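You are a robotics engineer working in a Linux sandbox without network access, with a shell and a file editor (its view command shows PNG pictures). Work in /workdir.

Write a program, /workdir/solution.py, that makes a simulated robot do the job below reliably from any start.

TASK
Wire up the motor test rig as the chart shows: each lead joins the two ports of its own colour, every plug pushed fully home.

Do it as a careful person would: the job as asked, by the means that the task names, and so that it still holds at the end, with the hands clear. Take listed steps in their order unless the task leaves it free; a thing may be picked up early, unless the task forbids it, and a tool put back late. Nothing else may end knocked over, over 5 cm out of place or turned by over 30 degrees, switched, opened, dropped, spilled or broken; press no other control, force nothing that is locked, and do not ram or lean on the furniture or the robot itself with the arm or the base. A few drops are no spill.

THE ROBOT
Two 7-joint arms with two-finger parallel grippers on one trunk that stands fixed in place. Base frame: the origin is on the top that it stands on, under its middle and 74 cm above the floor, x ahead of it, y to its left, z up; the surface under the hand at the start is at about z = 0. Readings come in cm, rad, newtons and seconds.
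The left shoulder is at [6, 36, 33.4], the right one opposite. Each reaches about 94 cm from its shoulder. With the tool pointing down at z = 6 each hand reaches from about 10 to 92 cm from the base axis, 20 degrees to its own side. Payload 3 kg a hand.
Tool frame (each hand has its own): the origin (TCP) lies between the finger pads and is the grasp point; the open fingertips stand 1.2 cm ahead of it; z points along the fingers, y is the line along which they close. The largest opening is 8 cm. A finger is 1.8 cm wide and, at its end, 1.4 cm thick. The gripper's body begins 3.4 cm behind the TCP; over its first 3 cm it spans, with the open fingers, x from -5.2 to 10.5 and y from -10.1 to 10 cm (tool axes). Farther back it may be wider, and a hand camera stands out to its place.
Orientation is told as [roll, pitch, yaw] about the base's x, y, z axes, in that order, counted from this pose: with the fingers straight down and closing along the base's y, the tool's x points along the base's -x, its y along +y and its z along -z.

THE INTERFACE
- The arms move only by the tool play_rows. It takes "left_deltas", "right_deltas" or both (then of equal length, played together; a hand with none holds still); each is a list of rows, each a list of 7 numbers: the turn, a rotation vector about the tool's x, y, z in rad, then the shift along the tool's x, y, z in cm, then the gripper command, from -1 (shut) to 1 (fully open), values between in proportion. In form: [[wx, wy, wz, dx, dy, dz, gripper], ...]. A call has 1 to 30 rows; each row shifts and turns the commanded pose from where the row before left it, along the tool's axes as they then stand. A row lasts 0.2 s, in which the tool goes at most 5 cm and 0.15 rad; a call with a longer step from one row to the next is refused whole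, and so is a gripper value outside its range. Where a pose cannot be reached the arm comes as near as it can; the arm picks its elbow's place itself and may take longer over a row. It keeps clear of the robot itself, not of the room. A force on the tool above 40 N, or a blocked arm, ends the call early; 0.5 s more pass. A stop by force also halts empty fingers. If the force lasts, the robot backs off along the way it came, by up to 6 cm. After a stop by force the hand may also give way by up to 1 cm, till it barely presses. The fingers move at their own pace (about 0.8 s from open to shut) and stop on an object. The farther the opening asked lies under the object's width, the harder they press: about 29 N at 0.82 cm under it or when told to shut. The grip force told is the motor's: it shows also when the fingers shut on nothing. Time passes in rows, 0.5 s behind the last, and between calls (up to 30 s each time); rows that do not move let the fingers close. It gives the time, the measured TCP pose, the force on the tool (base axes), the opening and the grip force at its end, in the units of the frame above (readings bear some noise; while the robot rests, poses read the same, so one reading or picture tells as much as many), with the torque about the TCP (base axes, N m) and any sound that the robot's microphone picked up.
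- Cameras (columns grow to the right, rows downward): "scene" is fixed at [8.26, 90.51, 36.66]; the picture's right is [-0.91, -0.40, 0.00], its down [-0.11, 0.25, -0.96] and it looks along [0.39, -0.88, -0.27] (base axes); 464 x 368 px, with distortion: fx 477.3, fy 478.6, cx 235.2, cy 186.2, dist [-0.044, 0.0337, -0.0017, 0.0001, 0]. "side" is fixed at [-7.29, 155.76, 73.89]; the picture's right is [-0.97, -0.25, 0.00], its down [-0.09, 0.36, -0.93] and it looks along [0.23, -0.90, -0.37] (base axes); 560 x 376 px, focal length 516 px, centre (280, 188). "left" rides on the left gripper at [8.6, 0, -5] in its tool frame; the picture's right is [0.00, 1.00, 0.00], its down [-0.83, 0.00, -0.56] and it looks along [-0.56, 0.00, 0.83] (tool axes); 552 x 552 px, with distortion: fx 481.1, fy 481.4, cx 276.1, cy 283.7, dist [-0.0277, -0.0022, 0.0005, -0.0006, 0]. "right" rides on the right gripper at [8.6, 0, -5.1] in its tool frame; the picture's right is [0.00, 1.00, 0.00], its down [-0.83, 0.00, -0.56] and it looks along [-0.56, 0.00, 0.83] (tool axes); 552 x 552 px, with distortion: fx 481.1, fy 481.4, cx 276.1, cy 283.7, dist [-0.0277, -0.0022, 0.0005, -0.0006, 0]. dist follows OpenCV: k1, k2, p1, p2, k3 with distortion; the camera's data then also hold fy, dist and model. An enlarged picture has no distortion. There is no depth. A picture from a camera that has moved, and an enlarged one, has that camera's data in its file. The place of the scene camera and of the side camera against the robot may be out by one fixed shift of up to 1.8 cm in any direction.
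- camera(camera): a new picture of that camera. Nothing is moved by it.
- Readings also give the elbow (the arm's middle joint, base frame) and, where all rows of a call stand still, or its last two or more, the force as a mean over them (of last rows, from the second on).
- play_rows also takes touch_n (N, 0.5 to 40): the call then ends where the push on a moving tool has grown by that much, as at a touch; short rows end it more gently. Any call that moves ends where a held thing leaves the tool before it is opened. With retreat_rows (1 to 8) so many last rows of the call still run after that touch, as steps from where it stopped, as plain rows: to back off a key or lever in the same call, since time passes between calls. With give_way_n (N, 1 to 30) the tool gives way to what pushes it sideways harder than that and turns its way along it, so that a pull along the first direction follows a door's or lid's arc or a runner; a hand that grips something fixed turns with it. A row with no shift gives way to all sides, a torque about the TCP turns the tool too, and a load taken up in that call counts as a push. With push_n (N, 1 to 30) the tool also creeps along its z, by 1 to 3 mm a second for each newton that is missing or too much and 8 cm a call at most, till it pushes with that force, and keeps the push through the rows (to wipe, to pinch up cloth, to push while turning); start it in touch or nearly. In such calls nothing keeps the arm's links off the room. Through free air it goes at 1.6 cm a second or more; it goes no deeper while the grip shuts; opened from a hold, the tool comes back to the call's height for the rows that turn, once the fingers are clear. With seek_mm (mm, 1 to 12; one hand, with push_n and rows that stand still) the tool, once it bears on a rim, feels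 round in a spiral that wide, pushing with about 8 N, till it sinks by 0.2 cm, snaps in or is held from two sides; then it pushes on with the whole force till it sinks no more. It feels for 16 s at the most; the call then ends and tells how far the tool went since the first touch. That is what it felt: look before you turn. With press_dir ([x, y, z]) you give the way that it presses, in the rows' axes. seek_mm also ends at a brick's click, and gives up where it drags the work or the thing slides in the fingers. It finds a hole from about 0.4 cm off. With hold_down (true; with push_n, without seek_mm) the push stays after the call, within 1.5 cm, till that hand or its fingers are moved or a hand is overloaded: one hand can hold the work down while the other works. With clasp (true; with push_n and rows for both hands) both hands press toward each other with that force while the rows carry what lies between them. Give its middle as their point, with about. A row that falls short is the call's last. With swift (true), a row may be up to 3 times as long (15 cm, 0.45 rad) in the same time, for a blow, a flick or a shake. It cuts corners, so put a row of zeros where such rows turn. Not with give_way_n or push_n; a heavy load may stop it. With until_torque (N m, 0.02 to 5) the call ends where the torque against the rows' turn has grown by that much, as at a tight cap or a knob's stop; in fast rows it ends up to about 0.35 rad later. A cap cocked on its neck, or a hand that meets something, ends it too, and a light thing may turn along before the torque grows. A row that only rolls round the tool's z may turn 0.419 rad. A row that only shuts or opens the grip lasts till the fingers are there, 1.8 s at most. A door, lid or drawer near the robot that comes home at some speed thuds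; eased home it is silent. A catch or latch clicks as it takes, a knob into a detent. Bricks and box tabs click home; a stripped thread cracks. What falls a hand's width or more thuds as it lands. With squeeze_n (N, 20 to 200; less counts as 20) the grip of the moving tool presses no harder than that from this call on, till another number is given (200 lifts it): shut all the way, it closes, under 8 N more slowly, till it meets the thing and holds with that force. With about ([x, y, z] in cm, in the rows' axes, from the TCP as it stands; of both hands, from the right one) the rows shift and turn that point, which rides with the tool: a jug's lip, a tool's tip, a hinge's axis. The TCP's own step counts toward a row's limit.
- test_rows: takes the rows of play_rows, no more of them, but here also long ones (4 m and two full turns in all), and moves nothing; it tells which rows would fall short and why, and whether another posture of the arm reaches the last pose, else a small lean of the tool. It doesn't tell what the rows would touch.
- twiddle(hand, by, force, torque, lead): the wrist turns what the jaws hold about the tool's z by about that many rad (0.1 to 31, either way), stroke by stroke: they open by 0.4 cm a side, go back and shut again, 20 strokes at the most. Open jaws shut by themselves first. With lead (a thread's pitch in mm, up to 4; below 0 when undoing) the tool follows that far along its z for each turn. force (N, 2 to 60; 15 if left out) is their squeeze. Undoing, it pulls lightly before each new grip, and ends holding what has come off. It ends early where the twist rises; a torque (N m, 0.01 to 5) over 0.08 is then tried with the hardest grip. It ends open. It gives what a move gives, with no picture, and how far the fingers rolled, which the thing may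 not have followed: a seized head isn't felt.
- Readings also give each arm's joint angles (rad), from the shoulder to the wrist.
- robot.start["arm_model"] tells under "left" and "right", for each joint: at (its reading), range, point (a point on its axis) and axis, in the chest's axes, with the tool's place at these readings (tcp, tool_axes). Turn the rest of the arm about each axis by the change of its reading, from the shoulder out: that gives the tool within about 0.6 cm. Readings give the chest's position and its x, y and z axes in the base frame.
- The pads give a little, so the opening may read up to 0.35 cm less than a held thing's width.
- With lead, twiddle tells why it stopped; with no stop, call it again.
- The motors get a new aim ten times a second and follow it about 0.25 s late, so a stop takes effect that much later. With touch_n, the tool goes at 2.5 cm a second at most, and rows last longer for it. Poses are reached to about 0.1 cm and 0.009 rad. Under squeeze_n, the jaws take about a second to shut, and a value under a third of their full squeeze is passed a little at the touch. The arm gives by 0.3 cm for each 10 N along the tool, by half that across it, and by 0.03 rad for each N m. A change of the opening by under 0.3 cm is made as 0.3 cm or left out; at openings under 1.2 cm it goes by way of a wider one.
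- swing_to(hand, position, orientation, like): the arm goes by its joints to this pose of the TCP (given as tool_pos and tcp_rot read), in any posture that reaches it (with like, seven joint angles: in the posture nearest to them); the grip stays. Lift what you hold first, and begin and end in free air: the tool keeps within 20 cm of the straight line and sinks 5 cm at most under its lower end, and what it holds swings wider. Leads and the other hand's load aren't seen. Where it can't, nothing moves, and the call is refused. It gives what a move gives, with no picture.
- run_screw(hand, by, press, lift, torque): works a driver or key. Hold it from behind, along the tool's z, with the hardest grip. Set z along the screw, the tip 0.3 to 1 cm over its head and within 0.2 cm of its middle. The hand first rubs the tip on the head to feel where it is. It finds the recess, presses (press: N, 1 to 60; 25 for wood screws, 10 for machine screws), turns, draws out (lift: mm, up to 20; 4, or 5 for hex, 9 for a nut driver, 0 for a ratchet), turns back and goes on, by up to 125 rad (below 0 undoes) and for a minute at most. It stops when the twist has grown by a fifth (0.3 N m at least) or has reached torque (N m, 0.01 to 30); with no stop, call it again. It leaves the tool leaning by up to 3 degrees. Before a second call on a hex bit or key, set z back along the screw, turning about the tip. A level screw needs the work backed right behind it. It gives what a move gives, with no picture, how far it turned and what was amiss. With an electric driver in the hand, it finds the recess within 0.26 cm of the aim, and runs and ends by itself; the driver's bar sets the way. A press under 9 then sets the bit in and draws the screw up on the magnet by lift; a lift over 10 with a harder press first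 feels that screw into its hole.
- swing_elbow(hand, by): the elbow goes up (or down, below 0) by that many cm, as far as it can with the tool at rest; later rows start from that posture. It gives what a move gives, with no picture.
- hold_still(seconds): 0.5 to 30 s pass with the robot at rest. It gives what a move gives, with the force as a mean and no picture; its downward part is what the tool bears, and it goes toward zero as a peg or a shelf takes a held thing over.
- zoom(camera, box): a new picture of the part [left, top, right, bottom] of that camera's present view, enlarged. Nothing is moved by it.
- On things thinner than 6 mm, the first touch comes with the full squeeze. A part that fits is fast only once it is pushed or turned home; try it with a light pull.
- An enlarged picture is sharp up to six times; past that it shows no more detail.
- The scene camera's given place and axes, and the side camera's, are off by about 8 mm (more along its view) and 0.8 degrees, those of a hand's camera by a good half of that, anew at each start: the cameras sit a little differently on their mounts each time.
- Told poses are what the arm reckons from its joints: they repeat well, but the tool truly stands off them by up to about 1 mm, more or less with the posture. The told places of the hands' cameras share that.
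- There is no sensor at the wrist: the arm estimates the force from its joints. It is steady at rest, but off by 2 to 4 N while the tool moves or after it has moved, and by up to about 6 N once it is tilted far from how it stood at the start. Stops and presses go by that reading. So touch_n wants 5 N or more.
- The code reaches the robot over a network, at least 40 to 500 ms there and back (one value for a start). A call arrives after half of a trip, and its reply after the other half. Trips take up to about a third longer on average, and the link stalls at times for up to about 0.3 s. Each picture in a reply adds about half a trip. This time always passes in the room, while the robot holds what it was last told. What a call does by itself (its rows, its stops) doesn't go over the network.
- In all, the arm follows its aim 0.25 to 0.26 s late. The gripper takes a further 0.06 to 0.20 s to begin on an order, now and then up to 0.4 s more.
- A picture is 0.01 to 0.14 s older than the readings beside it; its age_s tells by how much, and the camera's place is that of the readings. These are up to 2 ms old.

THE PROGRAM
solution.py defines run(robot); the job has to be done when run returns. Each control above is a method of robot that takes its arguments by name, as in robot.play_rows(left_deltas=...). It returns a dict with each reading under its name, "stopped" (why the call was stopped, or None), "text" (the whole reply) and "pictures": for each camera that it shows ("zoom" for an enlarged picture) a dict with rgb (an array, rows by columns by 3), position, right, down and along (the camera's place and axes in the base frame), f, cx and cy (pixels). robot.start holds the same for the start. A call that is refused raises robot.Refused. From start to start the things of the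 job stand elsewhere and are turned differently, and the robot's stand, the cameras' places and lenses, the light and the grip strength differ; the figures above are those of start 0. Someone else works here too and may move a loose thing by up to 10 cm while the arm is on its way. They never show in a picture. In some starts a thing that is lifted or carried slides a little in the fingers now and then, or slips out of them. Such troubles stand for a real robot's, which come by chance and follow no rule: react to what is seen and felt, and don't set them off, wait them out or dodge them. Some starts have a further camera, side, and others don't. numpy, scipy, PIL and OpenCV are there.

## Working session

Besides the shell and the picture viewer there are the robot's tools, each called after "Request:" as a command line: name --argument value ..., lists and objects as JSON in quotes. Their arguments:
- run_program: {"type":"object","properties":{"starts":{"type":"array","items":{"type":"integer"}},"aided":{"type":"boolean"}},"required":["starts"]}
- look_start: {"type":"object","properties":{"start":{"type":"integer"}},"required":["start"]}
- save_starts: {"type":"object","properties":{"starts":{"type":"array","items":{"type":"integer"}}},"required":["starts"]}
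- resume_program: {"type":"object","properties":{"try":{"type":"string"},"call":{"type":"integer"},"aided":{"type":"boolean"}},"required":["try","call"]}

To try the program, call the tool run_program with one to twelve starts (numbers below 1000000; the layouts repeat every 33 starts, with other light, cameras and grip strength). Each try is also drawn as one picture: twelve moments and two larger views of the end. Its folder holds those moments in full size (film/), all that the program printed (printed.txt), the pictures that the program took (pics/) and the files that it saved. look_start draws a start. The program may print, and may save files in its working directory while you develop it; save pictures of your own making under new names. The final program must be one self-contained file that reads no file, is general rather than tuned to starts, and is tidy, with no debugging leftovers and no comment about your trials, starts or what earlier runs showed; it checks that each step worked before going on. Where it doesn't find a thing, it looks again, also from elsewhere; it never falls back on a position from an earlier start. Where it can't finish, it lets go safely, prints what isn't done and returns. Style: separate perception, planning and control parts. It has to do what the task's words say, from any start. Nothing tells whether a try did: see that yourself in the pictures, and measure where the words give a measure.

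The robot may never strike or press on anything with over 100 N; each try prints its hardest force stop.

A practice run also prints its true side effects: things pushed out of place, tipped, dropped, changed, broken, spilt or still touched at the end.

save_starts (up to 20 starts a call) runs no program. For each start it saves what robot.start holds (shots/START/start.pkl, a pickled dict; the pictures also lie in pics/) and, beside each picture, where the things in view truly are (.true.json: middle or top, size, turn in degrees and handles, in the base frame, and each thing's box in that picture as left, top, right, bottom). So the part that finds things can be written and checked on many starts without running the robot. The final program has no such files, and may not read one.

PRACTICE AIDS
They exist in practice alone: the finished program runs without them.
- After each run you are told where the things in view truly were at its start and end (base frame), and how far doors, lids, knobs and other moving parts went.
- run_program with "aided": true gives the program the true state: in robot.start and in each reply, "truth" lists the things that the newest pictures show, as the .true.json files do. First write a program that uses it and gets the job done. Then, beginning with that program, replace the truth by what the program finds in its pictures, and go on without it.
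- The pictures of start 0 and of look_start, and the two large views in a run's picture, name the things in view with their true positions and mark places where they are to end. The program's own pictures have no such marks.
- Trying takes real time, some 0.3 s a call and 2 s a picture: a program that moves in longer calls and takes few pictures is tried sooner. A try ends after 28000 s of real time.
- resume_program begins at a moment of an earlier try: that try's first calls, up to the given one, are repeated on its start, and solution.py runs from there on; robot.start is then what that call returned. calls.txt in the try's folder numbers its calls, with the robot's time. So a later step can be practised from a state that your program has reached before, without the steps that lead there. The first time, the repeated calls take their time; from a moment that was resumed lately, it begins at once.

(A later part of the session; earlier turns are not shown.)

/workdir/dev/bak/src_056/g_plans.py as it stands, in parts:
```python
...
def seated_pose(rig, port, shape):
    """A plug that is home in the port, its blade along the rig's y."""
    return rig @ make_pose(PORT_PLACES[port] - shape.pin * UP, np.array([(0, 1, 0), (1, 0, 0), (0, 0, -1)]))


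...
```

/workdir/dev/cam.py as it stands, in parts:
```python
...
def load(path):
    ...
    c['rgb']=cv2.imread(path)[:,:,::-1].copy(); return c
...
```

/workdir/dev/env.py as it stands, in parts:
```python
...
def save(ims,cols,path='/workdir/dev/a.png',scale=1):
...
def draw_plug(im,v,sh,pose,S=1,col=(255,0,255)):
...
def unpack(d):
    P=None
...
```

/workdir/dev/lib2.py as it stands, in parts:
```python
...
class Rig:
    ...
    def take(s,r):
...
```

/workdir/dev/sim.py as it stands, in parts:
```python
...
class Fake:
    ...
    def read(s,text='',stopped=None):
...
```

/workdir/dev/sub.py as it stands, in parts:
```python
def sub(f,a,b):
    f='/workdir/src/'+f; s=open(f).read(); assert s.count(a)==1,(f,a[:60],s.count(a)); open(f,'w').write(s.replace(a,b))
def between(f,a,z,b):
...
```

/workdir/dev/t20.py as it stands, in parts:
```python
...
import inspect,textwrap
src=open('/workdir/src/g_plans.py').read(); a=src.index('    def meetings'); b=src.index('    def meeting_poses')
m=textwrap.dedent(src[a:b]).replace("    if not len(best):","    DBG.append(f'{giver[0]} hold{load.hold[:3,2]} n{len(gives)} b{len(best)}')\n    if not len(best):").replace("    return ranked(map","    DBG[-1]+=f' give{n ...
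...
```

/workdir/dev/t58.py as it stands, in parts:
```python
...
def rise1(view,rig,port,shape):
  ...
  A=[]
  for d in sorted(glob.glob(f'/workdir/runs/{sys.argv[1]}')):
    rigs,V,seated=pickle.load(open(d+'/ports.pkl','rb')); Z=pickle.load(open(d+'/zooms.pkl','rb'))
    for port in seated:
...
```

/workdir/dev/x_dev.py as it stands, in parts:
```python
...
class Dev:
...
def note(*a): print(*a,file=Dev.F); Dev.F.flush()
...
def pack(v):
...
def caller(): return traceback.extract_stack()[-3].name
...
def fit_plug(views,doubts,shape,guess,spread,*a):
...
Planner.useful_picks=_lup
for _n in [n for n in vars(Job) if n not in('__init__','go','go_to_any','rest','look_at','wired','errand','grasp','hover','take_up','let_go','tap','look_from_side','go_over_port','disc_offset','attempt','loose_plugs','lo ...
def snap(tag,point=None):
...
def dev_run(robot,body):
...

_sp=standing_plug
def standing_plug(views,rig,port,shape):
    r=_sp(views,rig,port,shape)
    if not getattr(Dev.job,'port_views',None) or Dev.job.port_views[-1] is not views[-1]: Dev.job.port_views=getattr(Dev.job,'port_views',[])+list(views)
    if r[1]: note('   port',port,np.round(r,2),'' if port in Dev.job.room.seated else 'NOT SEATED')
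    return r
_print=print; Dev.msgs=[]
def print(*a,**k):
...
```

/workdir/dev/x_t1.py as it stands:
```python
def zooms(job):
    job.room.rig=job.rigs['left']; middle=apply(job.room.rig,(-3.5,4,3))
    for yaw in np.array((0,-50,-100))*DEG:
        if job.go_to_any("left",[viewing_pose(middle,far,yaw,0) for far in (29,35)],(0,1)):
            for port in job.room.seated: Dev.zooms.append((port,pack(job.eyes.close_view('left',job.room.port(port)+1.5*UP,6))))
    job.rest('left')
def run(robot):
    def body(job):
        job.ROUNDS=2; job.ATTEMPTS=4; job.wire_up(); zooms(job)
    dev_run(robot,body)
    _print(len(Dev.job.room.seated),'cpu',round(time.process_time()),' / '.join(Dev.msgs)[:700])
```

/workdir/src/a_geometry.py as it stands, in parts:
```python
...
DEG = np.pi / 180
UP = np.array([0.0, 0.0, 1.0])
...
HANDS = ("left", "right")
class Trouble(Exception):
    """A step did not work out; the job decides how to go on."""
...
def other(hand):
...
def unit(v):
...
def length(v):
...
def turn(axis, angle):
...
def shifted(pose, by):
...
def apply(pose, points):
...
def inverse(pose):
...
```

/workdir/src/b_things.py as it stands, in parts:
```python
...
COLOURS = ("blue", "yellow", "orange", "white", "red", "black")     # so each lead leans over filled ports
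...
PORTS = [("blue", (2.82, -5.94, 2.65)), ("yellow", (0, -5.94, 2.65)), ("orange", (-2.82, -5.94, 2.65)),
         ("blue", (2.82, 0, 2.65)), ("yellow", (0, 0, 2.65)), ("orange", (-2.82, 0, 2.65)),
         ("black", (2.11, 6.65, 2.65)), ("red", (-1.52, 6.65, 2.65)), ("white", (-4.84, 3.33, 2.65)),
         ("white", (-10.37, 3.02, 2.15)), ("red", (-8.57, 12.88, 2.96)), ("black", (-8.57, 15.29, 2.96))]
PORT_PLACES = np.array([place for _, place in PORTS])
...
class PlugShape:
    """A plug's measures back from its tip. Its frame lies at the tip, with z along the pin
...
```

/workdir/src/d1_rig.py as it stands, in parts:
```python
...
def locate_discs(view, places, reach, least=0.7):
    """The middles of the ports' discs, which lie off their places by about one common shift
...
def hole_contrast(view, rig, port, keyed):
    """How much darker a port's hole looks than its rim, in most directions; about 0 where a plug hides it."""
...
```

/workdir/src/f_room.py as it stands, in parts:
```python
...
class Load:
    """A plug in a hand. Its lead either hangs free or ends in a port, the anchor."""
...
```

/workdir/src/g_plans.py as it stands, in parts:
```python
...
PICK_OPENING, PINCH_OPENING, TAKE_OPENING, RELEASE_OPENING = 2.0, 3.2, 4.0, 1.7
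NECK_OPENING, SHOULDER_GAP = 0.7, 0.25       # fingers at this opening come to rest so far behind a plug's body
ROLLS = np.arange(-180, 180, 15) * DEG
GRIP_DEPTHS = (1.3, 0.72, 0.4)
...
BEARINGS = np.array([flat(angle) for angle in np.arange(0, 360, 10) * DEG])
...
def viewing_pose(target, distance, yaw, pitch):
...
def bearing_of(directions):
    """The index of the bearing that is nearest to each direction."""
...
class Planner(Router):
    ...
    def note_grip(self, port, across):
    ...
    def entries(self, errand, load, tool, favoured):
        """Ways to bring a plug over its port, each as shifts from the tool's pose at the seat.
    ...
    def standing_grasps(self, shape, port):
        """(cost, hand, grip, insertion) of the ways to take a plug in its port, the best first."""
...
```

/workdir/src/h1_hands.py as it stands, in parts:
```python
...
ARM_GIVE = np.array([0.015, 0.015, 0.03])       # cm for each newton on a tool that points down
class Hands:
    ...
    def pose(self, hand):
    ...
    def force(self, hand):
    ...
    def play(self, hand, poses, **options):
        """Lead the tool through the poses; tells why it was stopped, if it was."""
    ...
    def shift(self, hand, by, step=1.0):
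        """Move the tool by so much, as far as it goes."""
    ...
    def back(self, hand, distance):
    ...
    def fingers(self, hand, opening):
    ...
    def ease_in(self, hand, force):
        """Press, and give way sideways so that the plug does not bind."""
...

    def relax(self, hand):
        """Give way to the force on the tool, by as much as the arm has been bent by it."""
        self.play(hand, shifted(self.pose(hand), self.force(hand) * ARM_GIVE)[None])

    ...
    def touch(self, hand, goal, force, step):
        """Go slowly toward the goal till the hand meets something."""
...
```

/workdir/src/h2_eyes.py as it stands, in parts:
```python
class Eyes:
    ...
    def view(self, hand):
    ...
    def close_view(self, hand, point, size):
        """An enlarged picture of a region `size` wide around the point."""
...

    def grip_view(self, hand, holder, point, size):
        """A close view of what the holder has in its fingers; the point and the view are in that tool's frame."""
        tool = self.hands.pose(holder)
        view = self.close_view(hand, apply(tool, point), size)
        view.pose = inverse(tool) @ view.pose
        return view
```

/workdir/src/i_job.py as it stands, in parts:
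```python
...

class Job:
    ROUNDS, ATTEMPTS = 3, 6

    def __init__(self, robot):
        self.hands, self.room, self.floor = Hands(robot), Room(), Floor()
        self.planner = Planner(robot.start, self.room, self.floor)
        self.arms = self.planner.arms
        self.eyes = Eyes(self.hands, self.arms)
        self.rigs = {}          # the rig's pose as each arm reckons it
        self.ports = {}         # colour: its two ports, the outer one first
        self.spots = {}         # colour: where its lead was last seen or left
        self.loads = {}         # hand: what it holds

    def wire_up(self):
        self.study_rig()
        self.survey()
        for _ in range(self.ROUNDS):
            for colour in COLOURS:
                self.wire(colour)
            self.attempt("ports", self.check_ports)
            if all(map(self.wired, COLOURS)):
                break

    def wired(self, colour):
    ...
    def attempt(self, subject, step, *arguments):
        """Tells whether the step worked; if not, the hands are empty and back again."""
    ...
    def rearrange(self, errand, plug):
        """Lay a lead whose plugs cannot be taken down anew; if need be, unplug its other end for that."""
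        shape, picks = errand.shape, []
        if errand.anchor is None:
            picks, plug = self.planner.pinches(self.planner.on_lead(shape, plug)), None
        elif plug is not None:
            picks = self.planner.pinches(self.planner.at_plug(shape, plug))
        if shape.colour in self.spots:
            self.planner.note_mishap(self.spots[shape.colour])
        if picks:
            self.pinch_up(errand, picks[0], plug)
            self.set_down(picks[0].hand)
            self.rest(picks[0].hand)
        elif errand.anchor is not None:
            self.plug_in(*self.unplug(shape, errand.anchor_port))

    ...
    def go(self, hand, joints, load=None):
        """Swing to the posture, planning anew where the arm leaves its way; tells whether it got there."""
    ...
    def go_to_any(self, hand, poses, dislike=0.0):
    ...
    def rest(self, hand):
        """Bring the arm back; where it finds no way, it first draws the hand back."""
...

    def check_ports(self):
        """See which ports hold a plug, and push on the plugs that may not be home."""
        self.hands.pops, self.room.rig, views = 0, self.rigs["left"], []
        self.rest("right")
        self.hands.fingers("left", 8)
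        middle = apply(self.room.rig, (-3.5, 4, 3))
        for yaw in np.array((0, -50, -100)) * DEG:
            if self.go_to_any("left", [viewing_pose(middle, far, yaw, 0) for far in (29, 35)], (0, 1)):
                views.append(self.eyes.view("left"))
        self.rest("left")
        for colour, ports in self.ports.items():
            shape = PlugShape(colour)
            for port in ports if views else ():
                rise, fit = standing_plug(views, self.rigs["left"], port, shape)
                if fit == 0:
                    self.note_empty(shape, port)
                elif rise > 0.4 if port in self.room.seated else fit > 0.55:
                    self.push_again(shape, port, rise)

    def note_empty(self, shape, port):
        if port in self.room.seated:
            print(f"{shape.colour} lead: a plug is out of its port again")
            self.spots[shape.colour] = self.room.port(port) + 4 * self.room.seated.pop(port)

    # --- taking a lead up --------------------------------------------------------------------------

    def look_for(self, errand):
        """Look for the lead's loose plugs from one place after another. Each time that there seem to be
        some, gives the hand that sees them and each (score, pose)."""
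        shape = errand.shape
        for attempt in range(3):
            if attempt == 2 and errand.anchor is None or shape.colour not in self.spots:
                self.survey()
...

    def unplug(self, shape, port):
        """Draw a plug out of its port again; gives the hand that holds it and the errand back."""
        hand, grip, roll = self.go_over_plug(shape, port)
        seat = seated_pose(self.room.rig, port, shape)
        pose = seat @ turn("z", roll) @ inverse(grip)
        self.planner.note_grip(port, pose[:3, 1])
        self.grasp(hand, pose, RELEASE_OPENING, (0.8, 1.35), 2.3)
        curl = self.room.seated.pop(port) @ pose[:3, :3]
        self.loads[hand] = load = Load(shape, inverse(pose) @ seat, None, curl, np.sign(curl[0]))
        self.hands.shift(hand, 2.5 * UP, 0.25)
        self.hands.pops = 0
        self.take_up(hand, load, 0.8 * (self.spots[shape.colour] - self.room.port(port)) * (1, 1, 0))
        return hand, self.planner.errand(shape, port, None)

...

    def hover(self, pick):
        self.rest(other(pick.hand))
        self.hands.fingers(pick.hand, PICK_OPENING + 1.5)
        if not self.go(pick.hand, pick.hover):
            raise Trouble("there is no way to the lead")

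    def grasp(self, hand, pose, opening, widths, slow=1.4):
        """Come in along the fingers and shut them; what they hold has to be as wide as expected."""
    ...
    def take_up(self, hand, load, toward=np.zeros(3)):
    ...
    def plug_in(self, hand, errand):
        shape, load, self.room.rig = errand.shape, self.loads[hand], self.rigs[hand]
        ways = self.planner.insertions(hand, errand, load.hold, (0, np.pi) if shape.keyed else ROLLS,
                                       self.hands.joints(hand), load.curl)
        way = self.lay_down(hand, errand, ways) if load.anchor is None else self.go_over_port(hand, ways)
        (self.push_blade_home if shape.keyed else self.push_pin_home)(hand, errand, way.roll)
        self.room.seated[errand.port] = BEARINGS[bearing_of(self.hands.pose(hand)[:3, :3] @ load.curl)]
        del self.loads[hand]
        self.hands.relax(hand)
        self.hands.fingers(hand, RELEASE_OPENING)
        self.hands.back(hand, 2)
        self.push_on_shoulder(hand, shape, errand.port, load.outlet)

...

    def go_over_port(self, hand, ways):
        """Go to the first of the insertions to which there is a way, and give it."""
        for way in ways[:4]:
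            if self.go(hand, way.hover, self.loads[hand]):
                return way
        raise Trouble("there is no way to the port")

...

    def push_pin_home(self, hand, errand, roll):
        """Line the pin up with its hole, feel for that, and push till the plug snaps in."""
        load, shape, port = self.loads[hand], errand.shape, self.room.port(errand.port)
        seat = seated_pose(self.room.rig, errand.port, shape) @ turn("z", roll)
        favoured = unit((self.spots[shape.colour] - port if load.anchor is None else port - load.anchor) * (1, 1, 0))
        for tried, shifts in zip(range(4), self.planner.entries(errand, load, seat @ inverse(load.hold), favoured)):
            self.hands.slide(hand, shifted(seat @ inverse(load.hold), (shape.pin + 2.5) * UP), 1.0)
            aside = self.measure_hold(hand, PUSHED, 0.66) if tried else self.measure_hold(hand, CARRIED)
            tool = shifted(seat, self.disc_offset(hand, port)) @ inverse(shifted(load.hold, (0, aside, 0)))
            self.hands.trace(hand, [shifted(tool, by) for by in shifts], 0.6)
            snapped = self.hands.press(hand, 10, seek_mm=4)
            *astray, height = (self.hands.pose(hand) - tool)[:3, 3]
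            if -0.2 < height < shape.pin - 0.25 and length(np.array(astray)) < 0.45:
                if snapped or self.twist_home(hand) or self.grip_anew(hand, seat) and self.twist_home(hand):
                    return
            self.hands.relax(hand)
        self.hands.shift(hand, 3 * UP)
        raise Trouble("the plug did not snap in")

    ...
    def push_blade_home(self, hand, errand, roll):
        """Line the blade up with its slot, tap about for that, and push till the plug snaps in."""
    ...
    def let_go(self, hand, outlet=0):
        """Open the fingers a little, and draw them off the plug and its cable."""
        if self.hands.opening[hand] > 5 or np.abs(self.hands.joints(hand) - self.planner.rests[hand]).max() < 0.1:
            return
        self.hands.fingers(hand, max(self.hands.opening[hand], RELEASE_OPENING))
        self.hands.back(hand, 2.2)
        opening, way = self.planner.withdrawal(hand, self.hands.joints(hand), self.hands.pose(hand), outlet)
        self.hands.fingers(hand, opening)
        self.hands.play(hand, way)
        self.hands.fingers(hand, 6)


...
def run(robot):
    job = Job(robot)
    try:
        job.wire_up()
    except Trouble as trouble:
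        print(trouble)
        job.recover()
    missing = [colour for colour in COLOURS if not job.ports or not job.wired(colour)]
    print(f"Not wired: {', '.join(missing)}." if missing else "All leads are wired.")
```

```bash
cd /workdir && cat > dev/t59.py <<'EOF'
exec(open('/workdir/dev/t58.py').read())
ims=[]; n=0; nan=0
for d in sorted(glob.glob(f'/workdir/runs/{sys.argv[1]}')):
    rigs,V,seated=pickle.load(open(d+'/ports.pkl','rb')); Z=pickle.load(open(d+'/zooms.pkl','rb'))
    for port,z in Z:
        sh=PlugShape(PORTS[port][0]); v=unpack(z); r,fit,pose=rise1(v,rigs['left'],port,sh); n+=1; nan+=np.isnan(r)
        if not abs(r)<.1 or (d[-2:],port) in(('59',6),('51',7)):
            im=np.clip(cv2.resize(v.image,(250,250),interpolation=cv2.INTER_AREA)*1.3,0,255).astype(np.uint8); draw_plug(im,v,sh,pose,250/v.image.shape[0],(0,255,0))
            cv2.putText(im,f'{d[-2:]} p{port} {r:.2f} f{fit:.2f}',(3,16),0,.55,(255,255,255),1); ims.append(im)
print(n,nan,len(ims),v.image.shape); save(ims[:42],7,scale=.88)
EOF
python3 dev/t59.py '075*'
```

```text
340 16 41 (552, 552, 3)
```

View /workdir/dev/a.png

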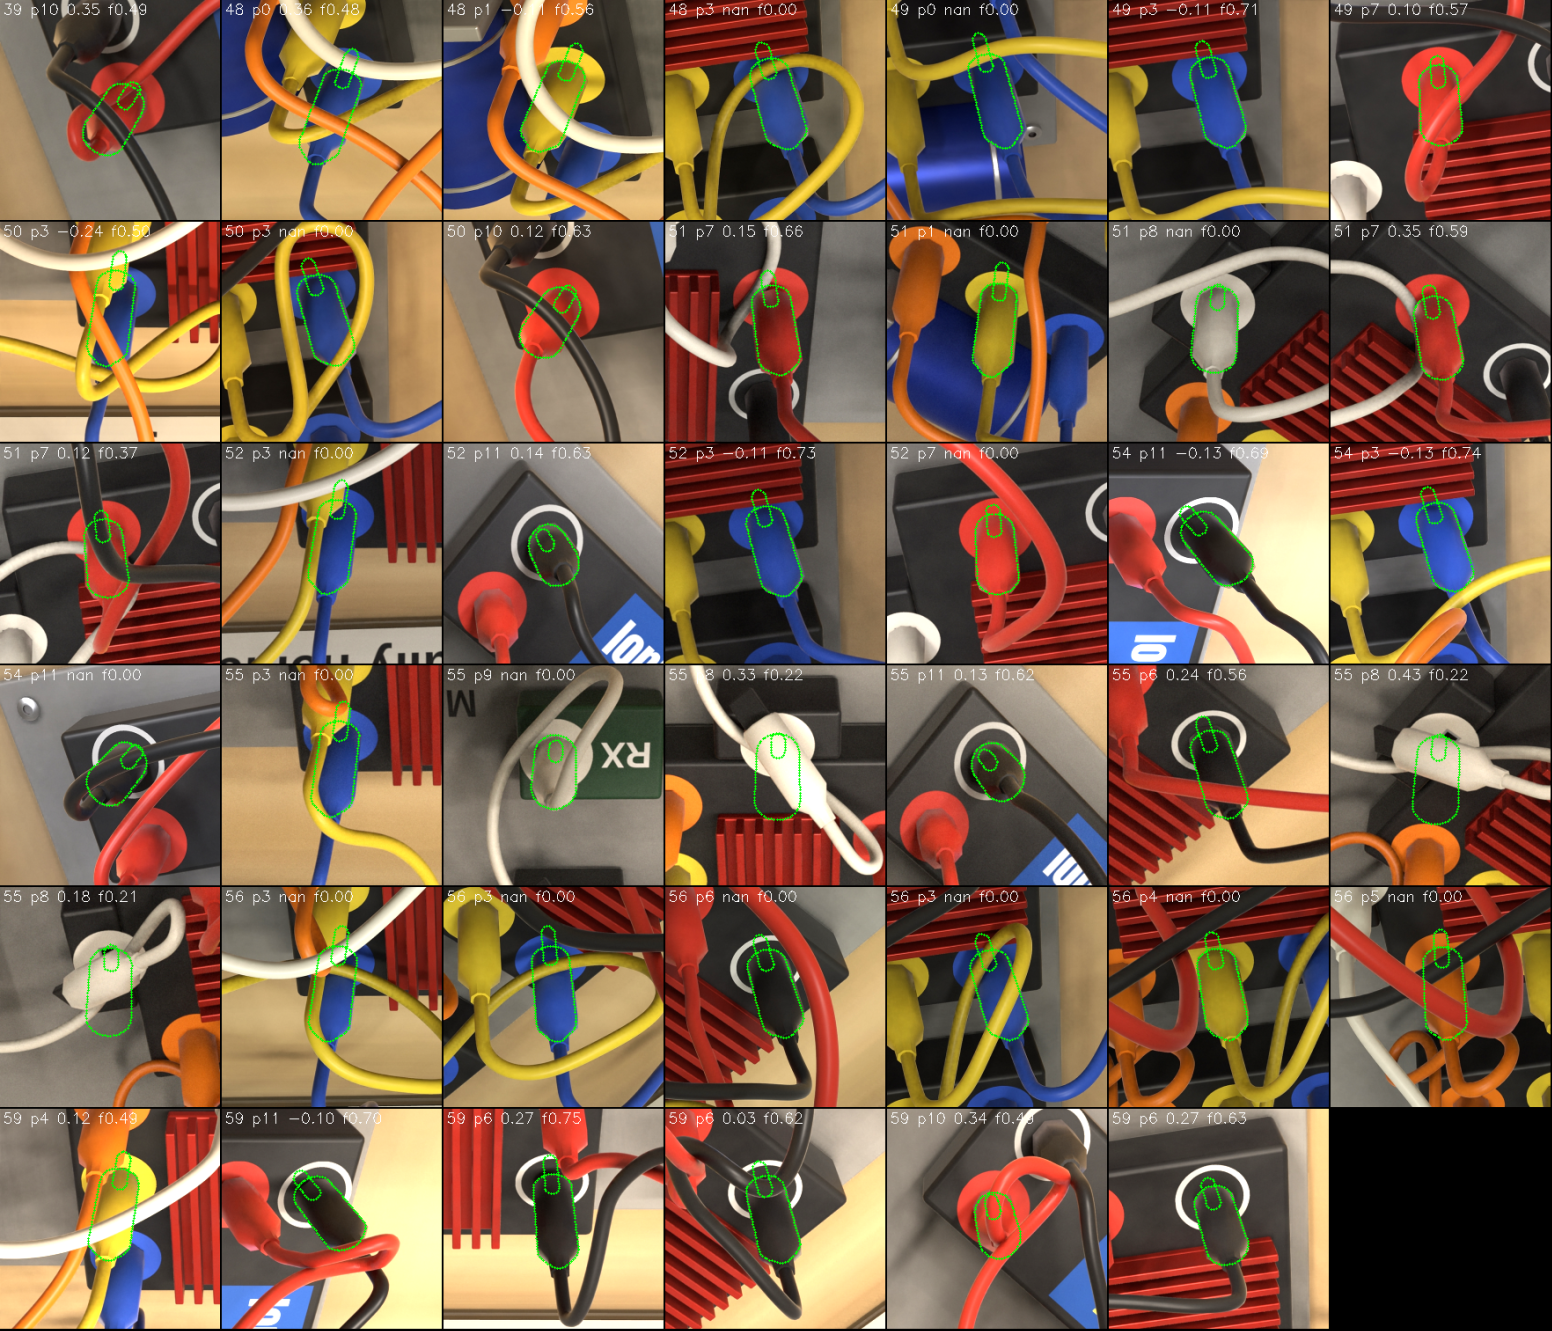

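```bash
cd /workdir && grep -n "> connect white\|> connect red>10\| port 8" runs/075_start55/log.txt | cut -c1-70; awk '/> connect white>8/{f=1} /> connect red>10/{f=0} f' runs/075_start55/log.txt | grep -v "touch_n': 7" | tail -32 | sed -E 's/ +/ /g; s/it sank and.*//' | cut -c1-140; grep -h " port [89] " runs/07[345]*/log.txt | awk '{print $4}' | tr -d ']' | sort -n | head -12 | tr '\n' ' '
```

```text
489:> connect white>9 cpu 35
579:> connect white>8 cpu 42
642:> connect white>8 cpu 46
739:   port 8 [0.68 0.25] 
760:> connect red>10 cpu 53
1078:   port 8 [0.65 0.25] 
 #557 camera {'camera': 'left'}
 #558 t989 swin l [35.53 11.73 22.05] [ 0 0 -100] w 8.0 F [-0. -0. 2.] 
 #559 camera {'camera': 'left'}
 #560 t992 swin l [37.01 37.03 44.05] [ 0 0 -90] w 8.0 F [1. 1. 1.] 
 port 0 [0.05 0.66] 
 port 3 [-0. 0.62] 
 port 1 [0.09 0.7 ] 
 port 4 [0.04 0.69] 
 port 2 [0.06 0.59] 
 port 5 [0.05 0.65] 
 port 9 [-0.02 0.6 ] 
 port 8 [0.68 0.25] 
> push_again white 8 . cpu 53
> go_over_plug white 8 cpu 53
 #561 t994 play r [ 36.98 -37. 44.03] [ 0 0 90] w 2.72 F [-1. 0. -2.] 
 #562 t996 swin r [ 44.94 -20.89 32.77] [ 0 0 54] w 2.72 F [-1. -0. -0.] 
 #563 t998 swin r [37.52 -0.2 15.09] [ 0 0 11] w 2.72 F [-2. -0. -0.] 
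 #564 t1000 swin r [32.79 3.55 10.02] [0 0 0] w 2.72 F [-1. -0. 0.] 
> push_on_shoulder right white 8 . . cpu 53
 #565 t1002 play r [32.93 3.65 7.76] [0 0 0] w 1.72 F [-1. -0. -0.] 
 #566 t1003 play r [32.92 3.64 7.74] [0 0 0] w 0.64 F [-1. -0. -2.] 
 #567 t1004 play r [32.93 3.63 6.64] [0 0 0] w 0.64 F [-2. -2. -0.] {'push_n': 12} 
 #568 t1005 play r [32.92 3.62 6.65] [0 0 0] w 0.64 F [-2. -2. -0.] 
 #569 t1006 play r [32.92 3.62 6.65] [0 0 0] w 1.74 F [-2. -2. -0.] 
 #570 t1007 play r [32.91 3.52 8.82] [0 0 0] w 1.74 F [-1. 0. -2.] 
 #571 t1009 play r [32.88 3.55 8.8 ] [0 0 0] w 5.54 F [-0. 0. -2.] 
 #572 t1012 play r [29.89 3.52 17.85] [0 0 0] w 5.54 F [-1. -1. -1.] 
 #573 t1013 play r [29.89 3.52 17.82] [0 0 0] w 6.04 F [-1. -1. -1.] 
 #574 t1015 swin r [ 41.13 -11.33 29.39] [-1 0 35] w 6.04 F [-2. 1. -1.] 
 #575 t1018 swin r [ 39.85 -32.59 41.49] [ 0 0 79] w 6.04 F [-1. -0. 1.] 
 #576 t1020 swin r [ 37.01 -37. 43.99] [ 0 0 90] w 6.04 F [-2. -1. -0.] 
> wire red cpu 53
0.25 0.25 0.54 0.55 0.57 0.59 0.59 0.59 0.6 0.6 0.6 0.6 
```

```bash
cd /workdir && sed -n 690,728p runs/075_start55/log.txt | grep -v "touch_n': 7" | sed -E 's/ +/ /g; s/it sank and.*//' | cut -c1-140; grep -h "^   port " runs/07[345]*/log.txt | awk '{gsub(/[][]/," "); print $4}' | sort -n | head -30 | tr '\n' ' '
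```

```text
 #525 zoom {'camera': 'right', 'box': [186, 286, 355, 455]}
 #526 t936 play r [32.69 3.7 10.71] [ 0 -5 172] w 1.1 F [-1. 1. 1.] 
 #527 zoom {'camera': 'right', 'box': [186, 286, 355, 455]}
 #528 t938 play r [32.7 3.56 8.1 ] [ 0 -5 172] w 1.1 F [-4. 0. -0.] 
 #529 zoom {'camera': 'right', 'box': [186, 286, 355, 455]}
 fit 43 blade white tip [ 0.35 -0.01 3.04] tilt [4. 2.] abs 88 moved [ 0.08 -0.03 0.07] [-0.03 -0.03] roll 6 fit 0.74
 #530 t940 play r [32.7 3.57 9.55] [ 0 -5 172] w 1.1 F [-2. -1. -1.] 
 #531 t942 swin r [33.01 3.28 9.76] [ -2 -4 178] w 1.1 F [-2. -2. -1.] 
 #532 t943 play r [32.8 3.58 8.2 ] [ -1 -3 178] w 1.1 F [-4. -1. 2.] 
 #533 zoom {'camera': 'right', 'box': [186, 216, 364, 394]}
 disc [-0.06 0.03 0. ]
> tap_for_slot right . cpu 52
 #535 tap want [0.03 0.54] got [ 0.02 0.48 -0.21] tw 0 F [-2. -2. 0.] 
 #537 tap want [ 0.03 -0.06] got [ 0.05 -0.07 0.36] tw 0 F [-1. -0. -2.] 
> rock_home right cpu 52
 #538 t954 play r [33.01 3.56 4.74] [ -2 -3 178] w 1.1 F [-1. -1. 22.] {'push_n': 24, 'give_way_n': 2} heard: snap
 #539 t956 play r [33. 3.54 4.78] [ -2 -3 178] w 1.1 F [2. 3. 6.] 
 #540 t958 play r [33.01 3.54 4.79] [ -2 -3 178] w 1.71 F [-2. -0. 1.] 
 #541 t959 play r [32.87 3.34 6.39] [ -1 -3 178] w 1.71 F [-0. 1. -0.] 
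> push_on_shoulder right white 8 . cpu 52
 #542 t960 play r [32.88 3.61 7.03] [ 0 0 178] w 1.71 F [-1. 0. -1.] 
 #543 t961 play r [32.88 3.6 7.01] [ 0 0 178] w 0.8 F [-0. 0. -1.] 
 #544 t963 play r [32.96 3.71 6.53] [ 0 0 178] w 0.89 F [-4. -1. 12.] {'push_n': 12} 
 #545 t964 play r [32.91 3.67 6.62] [ 0 0 178] w 0.8 F [-1. 1. 4.] 
 #546 t966 play r [32.86 3.64 6.72] [ 0 0 178] w 1.71 F [-4. 0. -0.] 
 #547 t968 play r [32.89 3.63 8.62] [ 0 0 178] w 1.72 F [-2. -1. -1.] heard: pop
 #548 t969 play r [32.87 3.61 8.59] [ 0 0 178] w 5.52 F [-2. -1. -1.] 
 #549 t972 play r [29.88 3.77 17.7 ] [ 0 0 178] w 5.52 F [-2. -0. -0.] 
 #550 t974 play r [29.88 3.77 17.68] [ 0 0 178] w 6.02 F [-2. -0. -0.] 
 #551 t976 swin r [ 36.95 -37. 44.03] [ 0 0 90] w 6.02 F [ 0. -1. -2.] 
> check_ports cpu 52
 #552 t978 play l [37.01 36.99 44.03] [ 0 0 -90] w 8.0 F [ 1. -1. 1.] 
 #553 t980 swin l [38.37 18.92 33.43] [ 1 0 -46] w 8.0 F [-1. 1. 1.] 
 #554 t983 swin l [26.5 4.2 22.07] [0 0 0] w 8.0 F [0. 2. 1.] 
 #555 camera {'camera': 'left'}
 #556 t986 swin l [29.3 10.02 22.07] [ 0 0 -50] w 8.0 F [-1. 0. -1.] 
 #557 camera {'camera': 'left'}
0.25 0.25 0.28 0.29 0.33 0.34 0.4 0.41 0.44 0.45 0.46 0.46 0.47 0.47 0.47 0.48 0.49 0.49 0.49 0.49 0.49 0.49 0.49 0.5 0.5 0.5 0.5 0.5 0.5 0.5 
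```

```bash
cd /workdir && cat > dev/pops.py <<'EOF'
import re,glob,sys
for d in sorted(p for g in sys.argv[1:] for p in glob.glob('/workdir/runs/'+g)):
    step=''; k=0
    for l in open(d+'/log.txt'):
        if l.startswith('>'): step=re.sub(r' cpu.*','',l[2:].strip()); k=0
        elif l.lstrip().startswith('#'): k+=1
        if 'heard' in l and 'pop' in l: print(d.split('/')[-1],re.search(r'#\d+',l)[0],step,'+%d'%k,re.search(r' w [\d.]+',l)[0])
EOF
python3 dev/pops.py '056*' '061*' '07[345]*'; sed -n '/def finger_balls/,/^def [a-z_]*(.*/p' src/e_arm.py | head -30
```

```text
056_start0 #233 look_for orange>5 +14  w 2.0
056_start11 #330 grasp_standing white 9 +6  w 1.05
056_start11 #401 grasp_standing white 9 +6  w 1.05
056_start11 #449 grasp_standing white 9 +7  w 1.05
056_start2 #687 set_down right +1  w 5.87
056_start9 #500 grasp_standing yellow 1 +9  w 1.03
056_start9 #542 grasp_standing yellow 1 +8  w 1.03
061_start15 #177 go_over_plug white 9 +7  w 1.12
061_start15 #963 push_on_shoulder right black 11 . +8  w 1.79
061_start15 #1074 go_over_plug black 6 +8  w 1.06
061_start15 #1325 go_over_plug red 10 +8  w 1.06
061_start15 #1392 set_down right +2  w 2.94
061_start3 #407 push_on_shoulder right blue 0 +8  w 1.71
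061_start3 #455 set_down left +3  w 1.85
061_start3 #606 set_down right +8  w 6.05
061_start3 #889 push_on_shoulder left black 6 +7  w 1.71
061_start3 #985 push_on_shoulder left black 6 +7  w 1.66
061_start4 #939 push_on_shoulder left black 6 +7  w 1.79
061_start4 #970 go_over_plug black 11 +8  w 1.04
061_start4 #1217 go_over_plug red 10 +7  w 1.04
061_start4 #1545 push_on_shoulder right blue 0 . +7  w 1.73
061_start6 #1315 go_over_plug yellow 1 +7  w 1.04
061_start6 #1602 push_on_shoulder left red 7 +9  w 6.0
061_start7 #169 go_over_plug white 9 +6  w 1.04
073_start1 #243 hand_over left yellow>4 +11  w 3.01
073_start1 #880 go_over_plug black 11 +9  w 1.14
073_start13 #120 go_over_plug blue 0 +9  w 1.04
073_start6 #510 go_over_plug orange 2 +8  w 1.0
073_start6 #1136 set_down left +9  w 2.23
074_start12 #680 push_on_shoulder left red 7 . +8  w 5.54
074_start24 #641 set_down left +3  w 5.07
074_start6 #319 set_down left +1  w 3.03
074_start6 #1438 hand_over left yellow>4 +15  w 3.04
075_start39 #1069 go_over_plug white 9 +8  w 1.04
075_start55 #547 push_on_shoulder right white 8 . +6  w 1.72
075_start59 #862 push_on_shoulder right black 11 . +6  w 1.7
def finger_balls(opening):
    """The fingers as balls (x, y, z, radius) in the tool frame."""
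    y = opening / 2
    return np.array([ball for s in (-1, 1) for ball in (
        *[(x, s * (y + d), 0.85, 0.36) for x in (-0.56, 0.56) for d in (0.35, 1.05)],
        (0, s * (y + 0.8), -0.3, 0.95), (0, s * (y + 1.3), -2.2, 1.3))])


FINGER_BALLS = len(finger_balls(0))
PALM_BALLS = np.array([*[(x, y, -4.2, 0.8) for x in (-1.25, 1.25) for y in np.linspace(-9.4, 9.4, 11)],
                       *[(0, y, -7.2, 3.1) for y in np.linspace(-7.2, 7.2, 7)],
                       *[(x, y, -9.0, 1.0) for x in (-1.6, 1.6) for y in (-9.3, 9.3)],
                       *[(-4.4, y, z, 0.85) for y in (-1.2, 1.2) for z in (-6.3, -8.5)],
                       (9.0, 0, -5.7, 1.8), (7.0, 0, -7.6, 0.8), (5.5, 0, -9.0, 0.8),
                       (0, 6.5, -13.5, 2.8), (0, 0, -13.0, 4.8), (0, 0, -18.0, 5.0), (0, 0, -23.5, 5.5)])


def hand_balls(opening):
```

```bash
cd /workdir && cat > dev/t60.py <<'EOF'
exec(open('/workdir/dev/t58.py').read())
A=[]
for d in sorted(glob.glob(f'/workdir/runs/{sys.argv[1]}')):
    rigs,V,seated=pickle.load(open(d+'/ports.pkl','rb')); Z=pickle.load(open(d+'/zooms.pkl','rb'))
    for port,z in Z:
        if (d[-2:],port) in(('59',6),('51',7),('55',8)): continue
        sh=PlugShape(PORTS[port][0]); v=unpack(z); r,fit,pose=rise1(v,rigs['left'],port,sh)
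        A.append((port,r,fit,length(unit(v.place-pose[:3,3])[:2]),hole_contrast(v,rigs['left'],port,sh.keyed)))
A=np.array(A); np.save('/tmp/A.npy',A); print('hole',np.sort(A[:,4])[-8:]); A=A[np.isfinite(A[:,1])]
for c,edges in ((2,(0,.45,.5,.55,.6,.65,.7,1)),(3,(0,.3,.4,.5,.6,.7,1))):
    for lo,hi in zip(edges,edges[1:]):
        a=A[(A[:,c]>=lo)&(A[:,c]<hi),1]
        if len(a): print(c,lo,len(a),np.round([np.median(a),1.48*np.median(np.abs(a-np.median(a))),np.mean(a>.1),np.mean(a<-.1)],3).tolist())
EOF
python3 dev/t60.py '075*'
```

```text
hole [0.13 0.13 0.14 0.17 0.19 0.19 0.2  0.3 ]
2 0.45 10 [0.03, 0.112, 0.4, 0.1]
2 0.5 22 [0.015, 0.042, 0.0, 0.0]
2 0.55 35 [0.001, 0.056, 0.057, 0.029]
2 0.6 55 [0.0, 0.042, 0.055, 0.0]
2 0.65 67 [-0.004, 0.042, 0.0, 0.015]
2 0.7 126 [0.005, 0.024, 0.0, 0.032]
3 0 18 [0.025, 0.062, 0.167, 0.0]
3 0.3 26 [-0.001, 0.04, 0.077, 0.0]
3 0.4 36 [-0.001, 0.036, 0.028, 0.0]
3 0.5 73 [-0.0, 0.044, 0.014, 0.027]
3 0.6 114 [0.0, 0.03, 0.009, 0.044]
3 0.7 48 [0.003, 0.027, 0.021, 0.0]
```

```bash
cd /workdir && cat > /tmp/e.py <<'EOF'
exec(open('/workdir/dev/sub.py').read())
G='g_plans.py'; J='i_job.py'; D='d3_plugs.py'
s=open('/workdir/src/'+D).read(); open('/workdir/src/'+D,'w').write(s[:s.index('def standing_plug')]+'''class PortWatch:
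    """What close views from one side after another show of a port and of the plug in it."""

    HOME = 0.1          # a plug that stands higher than this over its seat is not home

    def __init__(self, port, shape):
        self.port, self.shape = port, shape
        self.open = False
        self.fits, self.rises, self.weights = [], [], []

    def take_in(self, view, rig):
        """Measure the plug against the port's disc, which leaves out the errors of the camera's place."""
        self.open |= hole_contrast(view, rig, self.port, self.shape.keyed) > 0.6
        place = apply(rig, PORT_PLACES[self.port])
        offset = locate_discs(view, place[None], 0.2, 0.45)[0] - place
        seen = length(offset) < 0.35
        seat = shifted(seated_pose(rig, self.port, self.shape), offset if seen else np.zeros(3))
        pose, (fit,) = max((fit_plug([view], [0.01 if seen else 0.08], self.shape, shifted(seat, rise * UP),
                                     (0.02, 0.02, 0.3, 0.01, 0.01), 0.0, (0.2, 0.12, 0.1)) for rise in (0, 0.4, 0.8)),
                           key=lambda result: result[1])
        self.fits.append(fit)
        self.rises.append((pose - seat)[2, 3])
        self.weights.append(max(fit - 0.42, 0.01) * length(unit(view.place - place)[:2]) * (1 if seen else 0.2))

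    def is_plain(self, weight):
        """Whether the port is open, or views of so much weight agree that its plug is home."""
        return self.open or np.dot(self.weights, np.where(np.abs(self.rises) < self.HOME, 1, -2)) > weight

    def is_empty(self):
        return self.open or np.median(self.fits) < 0.43

    def rise(self):
        order = np.argsort(self.rises)
        sums = np.cumsum(np.take(self.weights, order))
        return self.rises[order[np.searchsorted(sums, sums[-1] / 2)]]
''')
between(J,"    def check_ports(self):","    # --- taking a lead up",'''    def watch_ports(self, weight):
        """Look at the ports from one side after another, till it is plain what each of them holds."""
        watches = [PortWatch(port, PlugShape(colour)) for colour, ports in self.ports.items() for port in ports]
        for hand, yaw in CHECKING_SIDES:
            doubtful = [watch for watch in watches if not watch.is_plain(weight)]
            if doubtful:
                self.rest(other(hand))
                self.hands.fingers(hand, 8)
                middle = np.mean([self.room.port(watch.port) for watch in doubtful], 0)
                poses = [viewing_pose(middle, far, yaw * DEG, pitch * DEG) for far in (30, 36) for pitch in (-7, 2)]
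                for watch in doubtful if self.go_to_any(hand, poses, np.arange(4)) else ():
                    watch.take_in(self.eyes.port_view(hand, self.room.port(watch.port)), self.rigs[hand])
        for hand in HANDS:
            self.rest(hand)
        return [watch for watch in watches if watch.fits]

    def check_ports(self, weight=0.06):
        """Note which ports hold a plug, and see to the plugs that are not fully home."""
        self.hands.pops, self.high = 0, set()
        watches = self.watch_ports(weight)
        for watch in watches:
            if not watch.is_empty():
                self.room.seated.setdefault(watch.port, np.zeros(3))
            elif watch.port in self.room.seated:
                print(f"{watch.shape.colour} lead: a plug is out of its port again")
                self.spots[watch.shape.colour] = self.room.port(watch.port) + 4 * self.room.seated.pop(watch.port)
        for watch in watches:
            if not watch.is_empty() and watch.rise() > watch.HOME:
                print(f"{watch.shape.colour} lead: a plug stands {watch.rise():.2f} cm high")
                self.high.add(watch.port)
                self.attempt(f"{watch.shape.colour} lead", self.seat_again, watch.shape, watch.port, watch.rise())

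''')
sub(J,'''            self.attempt("ports", self.check_ports)
            if all(map(self.wired, COLOURS)):
                break
''','''            if self.attempt("ports", self.check_ports, 0.25) and not self.undone():
                break

    def undone(self):
        """The colours of the leads that have not been seen with both plugs fully home."""
        return [colour for colour in COLOURS
                if not self.ports or not self.wired(colour) or self.high & set(self.ports[colour])]
''')
sub(J,'''        self.loads = {}         # hand: what it holds
''','''        self.loads = {}         # hand: what it holds
        self.high = set()       # the ports whose plugs stood high at the last check
        self.pushes = np.zeros(len(PORTS), int)     # how often each port's plug was seated again
''')
sub(J,'''    missing = [colour for colour in COLOURS if not job.ports or not job.wired(colour)]
    print(f"Not wired: {', '.join(missing)}." if missing else "All leads are wired.")''','''    print(f"Leads not done: {', '.join(job.undone())}." if job.undone() else "All leads are wired.")''')
sub(J,'''

class Job:''','''
# The hands and the yaws, in degrees, with which the ports are looked at.
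CHECKING_SIDES = (("left", -40), ("left", -100), ("left", 10), ("right", 50), ("right", 100), ("right", 145))


class Job:''')
between(J,"    def unplug(self, shape, port):","    def hover(self",'''    def unplug(self, errand):
        """Draw a plug out of the errand's port; tells with which hand."""
        hand = self.grasp_standing(errand)
        self.draw_out(hand, errand.port)
        toward = 0.8 * (self.spots[errand.shape.colour] - self.room.port(errand.port)) * (1, 1, 0)
        self.take_up(hand, self.loads[hand], toward)
        return hand

    def grasp_standing(self, errand, rise=0.0):
        """Take hold of the plug in the errand's port, so that its cable runs out between the fingers;
        tells with which hand."""
        for _, hand, grip, way in self.planner.standing_grasps(errand.shape, errand.port)[:4]:
            self.rest(other(hand))
            self.hands.fingers(hand, RELEASE_OPENING + 1)
            if self.go(hand, way.hover):
                break
        else:
            raise Trouble("there is no way to the plug in its port")
        self.room.rig = self.rigs[hand]
        plug = shifted(seated_pose(self.room.rig, errand.port, errand.shape), rise * UP)
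        pose = plug @ turn("z", way.roll) @ inverse(grip)
        self.planner.note_grip(errand.port, pose[:3, 1])
        self.grasp(hand, pose, RELEASE_OPENING, (0.8, 1.35), 2.3)
        curl = self.room.seated[errand.port] @ pose[:3, :3]
        hold = inverse(pose) @ plug if errand.shape.keyed else grip
        self.loads[hand] = Load(errand.shape, hold, errand.anchor, curl, np.sign(curl[0]))
        return hand

    def draw_out(self, hand, port):
        del self.room.seated[port]
        self.hands.shift(hand, 2.5 * UP, 0.25)
        self.hands.pops = 0

''')
sub(J,'''            self.plug_in(*self.unplug(shape, errand.anchor_port))''','''            back = self.planner.errand(shape, errand.anchor_port, None)
            self.plug_in(self.unplug(back), back)''')
between(J,"        (self.push_blade_home if shape.keyed else self.push_pin_home)(hand, errand, way.roll)","    def go_over_port",'''        self.push_home(hand, errand, way.roll)
        self.leave_plug(hand, errand)

    def push_home(self, hand, errand, roll, sweep=False):
        if errand.shape.keyed:
            self.push_blade_home(hand, errand, roll)
        else:
            self.push_pin_home(hand, errand, roll, sweep)

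    def leave_plug(self, hand, errand):
        """Let go of a plug that has snapped in; if it is seen to stand high, push it once more."""
        load, watch = self.loads.pop(hand), PortWatch(errand.port, errand.shape)
        self.room.seated[errand.port] = BEARINGS[bearing_of(self.hands.pose(hand)[:3, :3] @ load.curl)]
        self.hands.relax(hand, 0.7)
        pose = self.hands.pose(hand)
        self.loosen(hand)
        watch.take_in(self.eyes.port_view(hand, self.room.port(errand.port)), self.room.rig)
        if watch.rise() > watch.HOME:
            self.hands.touch(hand, shifted(pose, 0.2 * UP), 10, 0.3)
            self.hands.fingers(hand, 0)
            self.hands.ease_in(hand, 20)
            self.hands.relax(hand, 0.7)
            self.loosen(hand)
        self.withdraw(hand, load.outlet)
        self.rest(hand)

    def seat_again(self, shape, port, rise):
        """Push on a plug that stands high. If that was in vain, a cable may lie under it: then it is put in anew."""
        self.pushes[port] += 1
        if self.pushes[port] > 5:
            raise Trouble("it does not go further in")
        partner, = set(self.ports[shape.colour]) - {port}
        errand = self.planner.errand(shape, port, partner if partner in self.room.seated else None)
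        hand = self.grasp_standing(errand, rise)
        if self.pushes[port] % 2:
            self.hands.ease_in(hand, 24)
        else:
            self.draw_out(hand, port)
            axes = inverse(seated_pose(self.room.rig, port, shape)) @ self.hands.pose(hand) @ self.loads[hand].hold
            self.push_home(hand, errand, np.arctan2(axes[1, 0], axes[0, 0]), sweep=True)
        self.leave_plug(hand, errand)

''')
sub(J,"    def push_pin_home(self, hand, errand, roll):\n","    def push_pin_home(self, hand, errand, roll, sweep):\n")
sub(J,'''        for tried, shifts in zip(range(4), self.planner.entries(errand, load, seat @ inverse(load.hold), favoured)):''','''        entries = self.planner.entries(errand, load, seat @ inverse(load.hold), favoured)
        for tried, shifts in enumerate(itertools.islice(entries, sweep, 4 + sweep)):''')
between(J,'''        self.hands.fingers(hand, max(self.hands.opening[hand], RELEASE_OPENING))''',"        opening, way = self.planner.withdrawal",'''        self.loosen(hand)
        self.withdraw(hand, outlet)

    def loosen(self, hand):
        self.hands.fingers(hand, max(self.hands.opening[hand], RELEASE_OPENING))
        self.hands.back(hand, 2.2)

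    def withdraw(self, hand, outlet):
''')
sub('h1_hands.py','''    def relax(self, hand):
        """Give way to the force on the tool, by as much as the arm has been bent by it."""
        self.play(hand, shifted(self.pose(hand), self.force(hand) * ARM_GIVE)[None])''','''    def relax(self, hand, share=1.0):
        """Give way to the force on the tool, by a share of what the arm has been bent by it."""
        self.play(hand, shifted(self.pose(hand), share * self.force(hand) * ARM_GIVE)[None])''')
sub('h2_eyes.py','''    def grip_view(''','''    def port_view(self, hand, place):
        return self.close_view(hand, place + 1.5 * UP, 6)

    def grip_view(''')
sub(G,'''NECK_OPENING, SHOULDER_GAP = 0.7, 0.25       # fingers at this opening come to rest so far behind a plug's body
''','')
EOF
python3 /tmp/e.py; python3 - <<'EOF'
p='/workdir/dev/x_dev.py'; s=open(p).read()
i=s.index('_sp=standing_plug'); j=s.index('_print=print')
s=s[:i]+'''_ti=PortWatch.take_in
def _lti(s,view,rig):
    _ti(s,view,rig); c=apply(rig,PORT_PLACES[s.port]); T=[round(t['centre'][2]-c[2]-1.05,1) for t in Dev.truth or () if 'plug' in t['name'] and length((t['centre']-c)[:2])<.6]
    Dev.zooms.append((s.port,dict(pack(view),rig=rig,who=caller(),rise=s.rises[-1],fit=s.fits[-1],weight=s.weights[-1],open=s.open,true=T)))
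    if not s.open: note('   port',s.port,np.round([s.rises[-1],s.fits[-1],s.weights[-1]],2),T)
PortWatch.take_in=_lti
'''+s[j:]
s=s.replace("'note_height','note_empty'","'loosen','withdraw','undone','push_home','draw_out'")
open(p,'w').write(s)
open('/workdir/dev/x_t1.py','w').write('''def run(robot):
    def body(job):
        job.ROUNDS=4; job.ATTEMPTS=3; job.wire_up()
    dev_run(robot,body)
    _print(len(Dev.job.room.seated),Dev.job.undone(),' / '.join(Dev.msgs)[:600])
''')
EOF
cd /workdir; grep -n "ring(\|def chained" -m3 src/a_geometry.py; sed -n '/^def straight/,/^def [a-z]*(/p' src/a_geometry.py | head -24; python3 dev/t.py 075_start48 231 6 2 | cut -c1-170; python3 dev/t.py 075_start39 319 8 5 | cut -c1-150
```

```text
112:def chained(corners, step):
def straight(a, b, step, turn_step=0.1):
    """Poses from a (left out) to b, on a line and about one axis."""
    spin = Rotation.from_matrix(b[:3, :3] @ a[:3, :3].T).as_rotvec()
    shift = b[:3, 3] - a[:3, 3]
    count = int(np.ceil(max(length(shift) / step, length(spin) / turn_step, 1e-3)))
    return np.array([make_pose(a[:3, 3] + s * shift, Rotation.from_rotvec(s * spin).as_matrix() @ a[:3, :3])
                     for s in np.arange(1, count + 1) / count])


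def chained(corners, step):
 #225 t432 swin r [31.15 -15.42 6.31] [0 -3 97] w 3.51 F [0. -2. 1.]
 #226 zoom r
 fit 16 near yellow [30.98 -13.88 0.55] slope -5 moved [0.01 -0.04 -0.06] [-0.03 0.02] roll 0 fit [0.85] | err [-0.02 0.12 -0.15] 84
 #227 t434 play r [31.19 -15.2 2.79] [0 -5 96] w 2.0 F [1. -0. 0.]
 #228 t437 play r [31.07 -15.17 1.32] [0 -5 96] w 2.0 F [0. -0. 0.] {'touch_n': 12}
 #229 t438 play r [31.07 -15.16 1.32] [0 -5 96] w 1.01 F [0. -0. 0.]
 #230 t439 play r [31.07 -15.16 1.32] [0 -5 96] w 1.01 F [0. -0. 0.]
> hand_over right yellow>4
 #231 t441 swin r [34.44 -13.55 4.64] [1 -13 96] w 1.04 F [-13. -5. 1.] the force on the tool passed its limit at 44 N 
TROUBLE yellow lead: the right arm was stopped (stopped (right hand): the force on the tool passed its limit at 44 N ; the commanded pose is now the measured one)
 SNAP recover
 #232 camera r
 #233 camera l
 #311 t565 swin r [33.56 -25.86 41.82] [-1 -2 116] w 7.99 F [-2. 0. -1.]
 #312 t566 swin r [37.06 -37.07 44. ] [0 0 90] w 7.99 F [-1. -1. -0.]
 #313 t568 play l [37. 36.98 43.97] [0 0 -90] w 3.49 F [0. 1. -0.]
 #314 t570 swin l [43.99 9. 28.04] [10 11 -80] w 3.49 F [-2. 1. -1.]
 #315 t573 swin l [7.94 -15.79 4.26] [0 0 -80] w 3.49 F [2. 1. -1.]
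 #316 t574 play l [8.02 -15.8 2.57] [0 0 -80] w 3.2 F [1. -0. 1.]
 #317 t576 play l [8.02 -15.79 1.31] [0 0 -80] w 3.2 F [-1. 0. 1.] {'touch_n': 12}
 #318 t578 play l [8.04 -15.79 1.31] [0 0 -80] w 0.2 F [-1. -0. 0.]
 #319 t582 play l [8.01 -15.91 24.93] [0 0 -80] w 0.2 F [0. 2. -2.] left hand out of reach, approached as far as the arm can: row 18 (row 18: the arm 
TROUBLE orange lead: the left hand did not get there (out of reach)
 SNAP recover
 #320 camera l
 #321 camera r
 #322 zoom s
> recover
> set_down right
> set_down left
 #323 t584 play l [8.01 -15.9 24.91] [0 0 -80] w 0.2 F [0. 2. -2.] left hand out of reach, approached as far as the arm can: row 1 (row 1: the arm wou
TROUBLE the left hand did not get there (out of reach)
 #324 t585 play l [8.01 -15.91 24.91] [0 0 -80] w 1.69 F [0. 2. -2.] heard: thud
```

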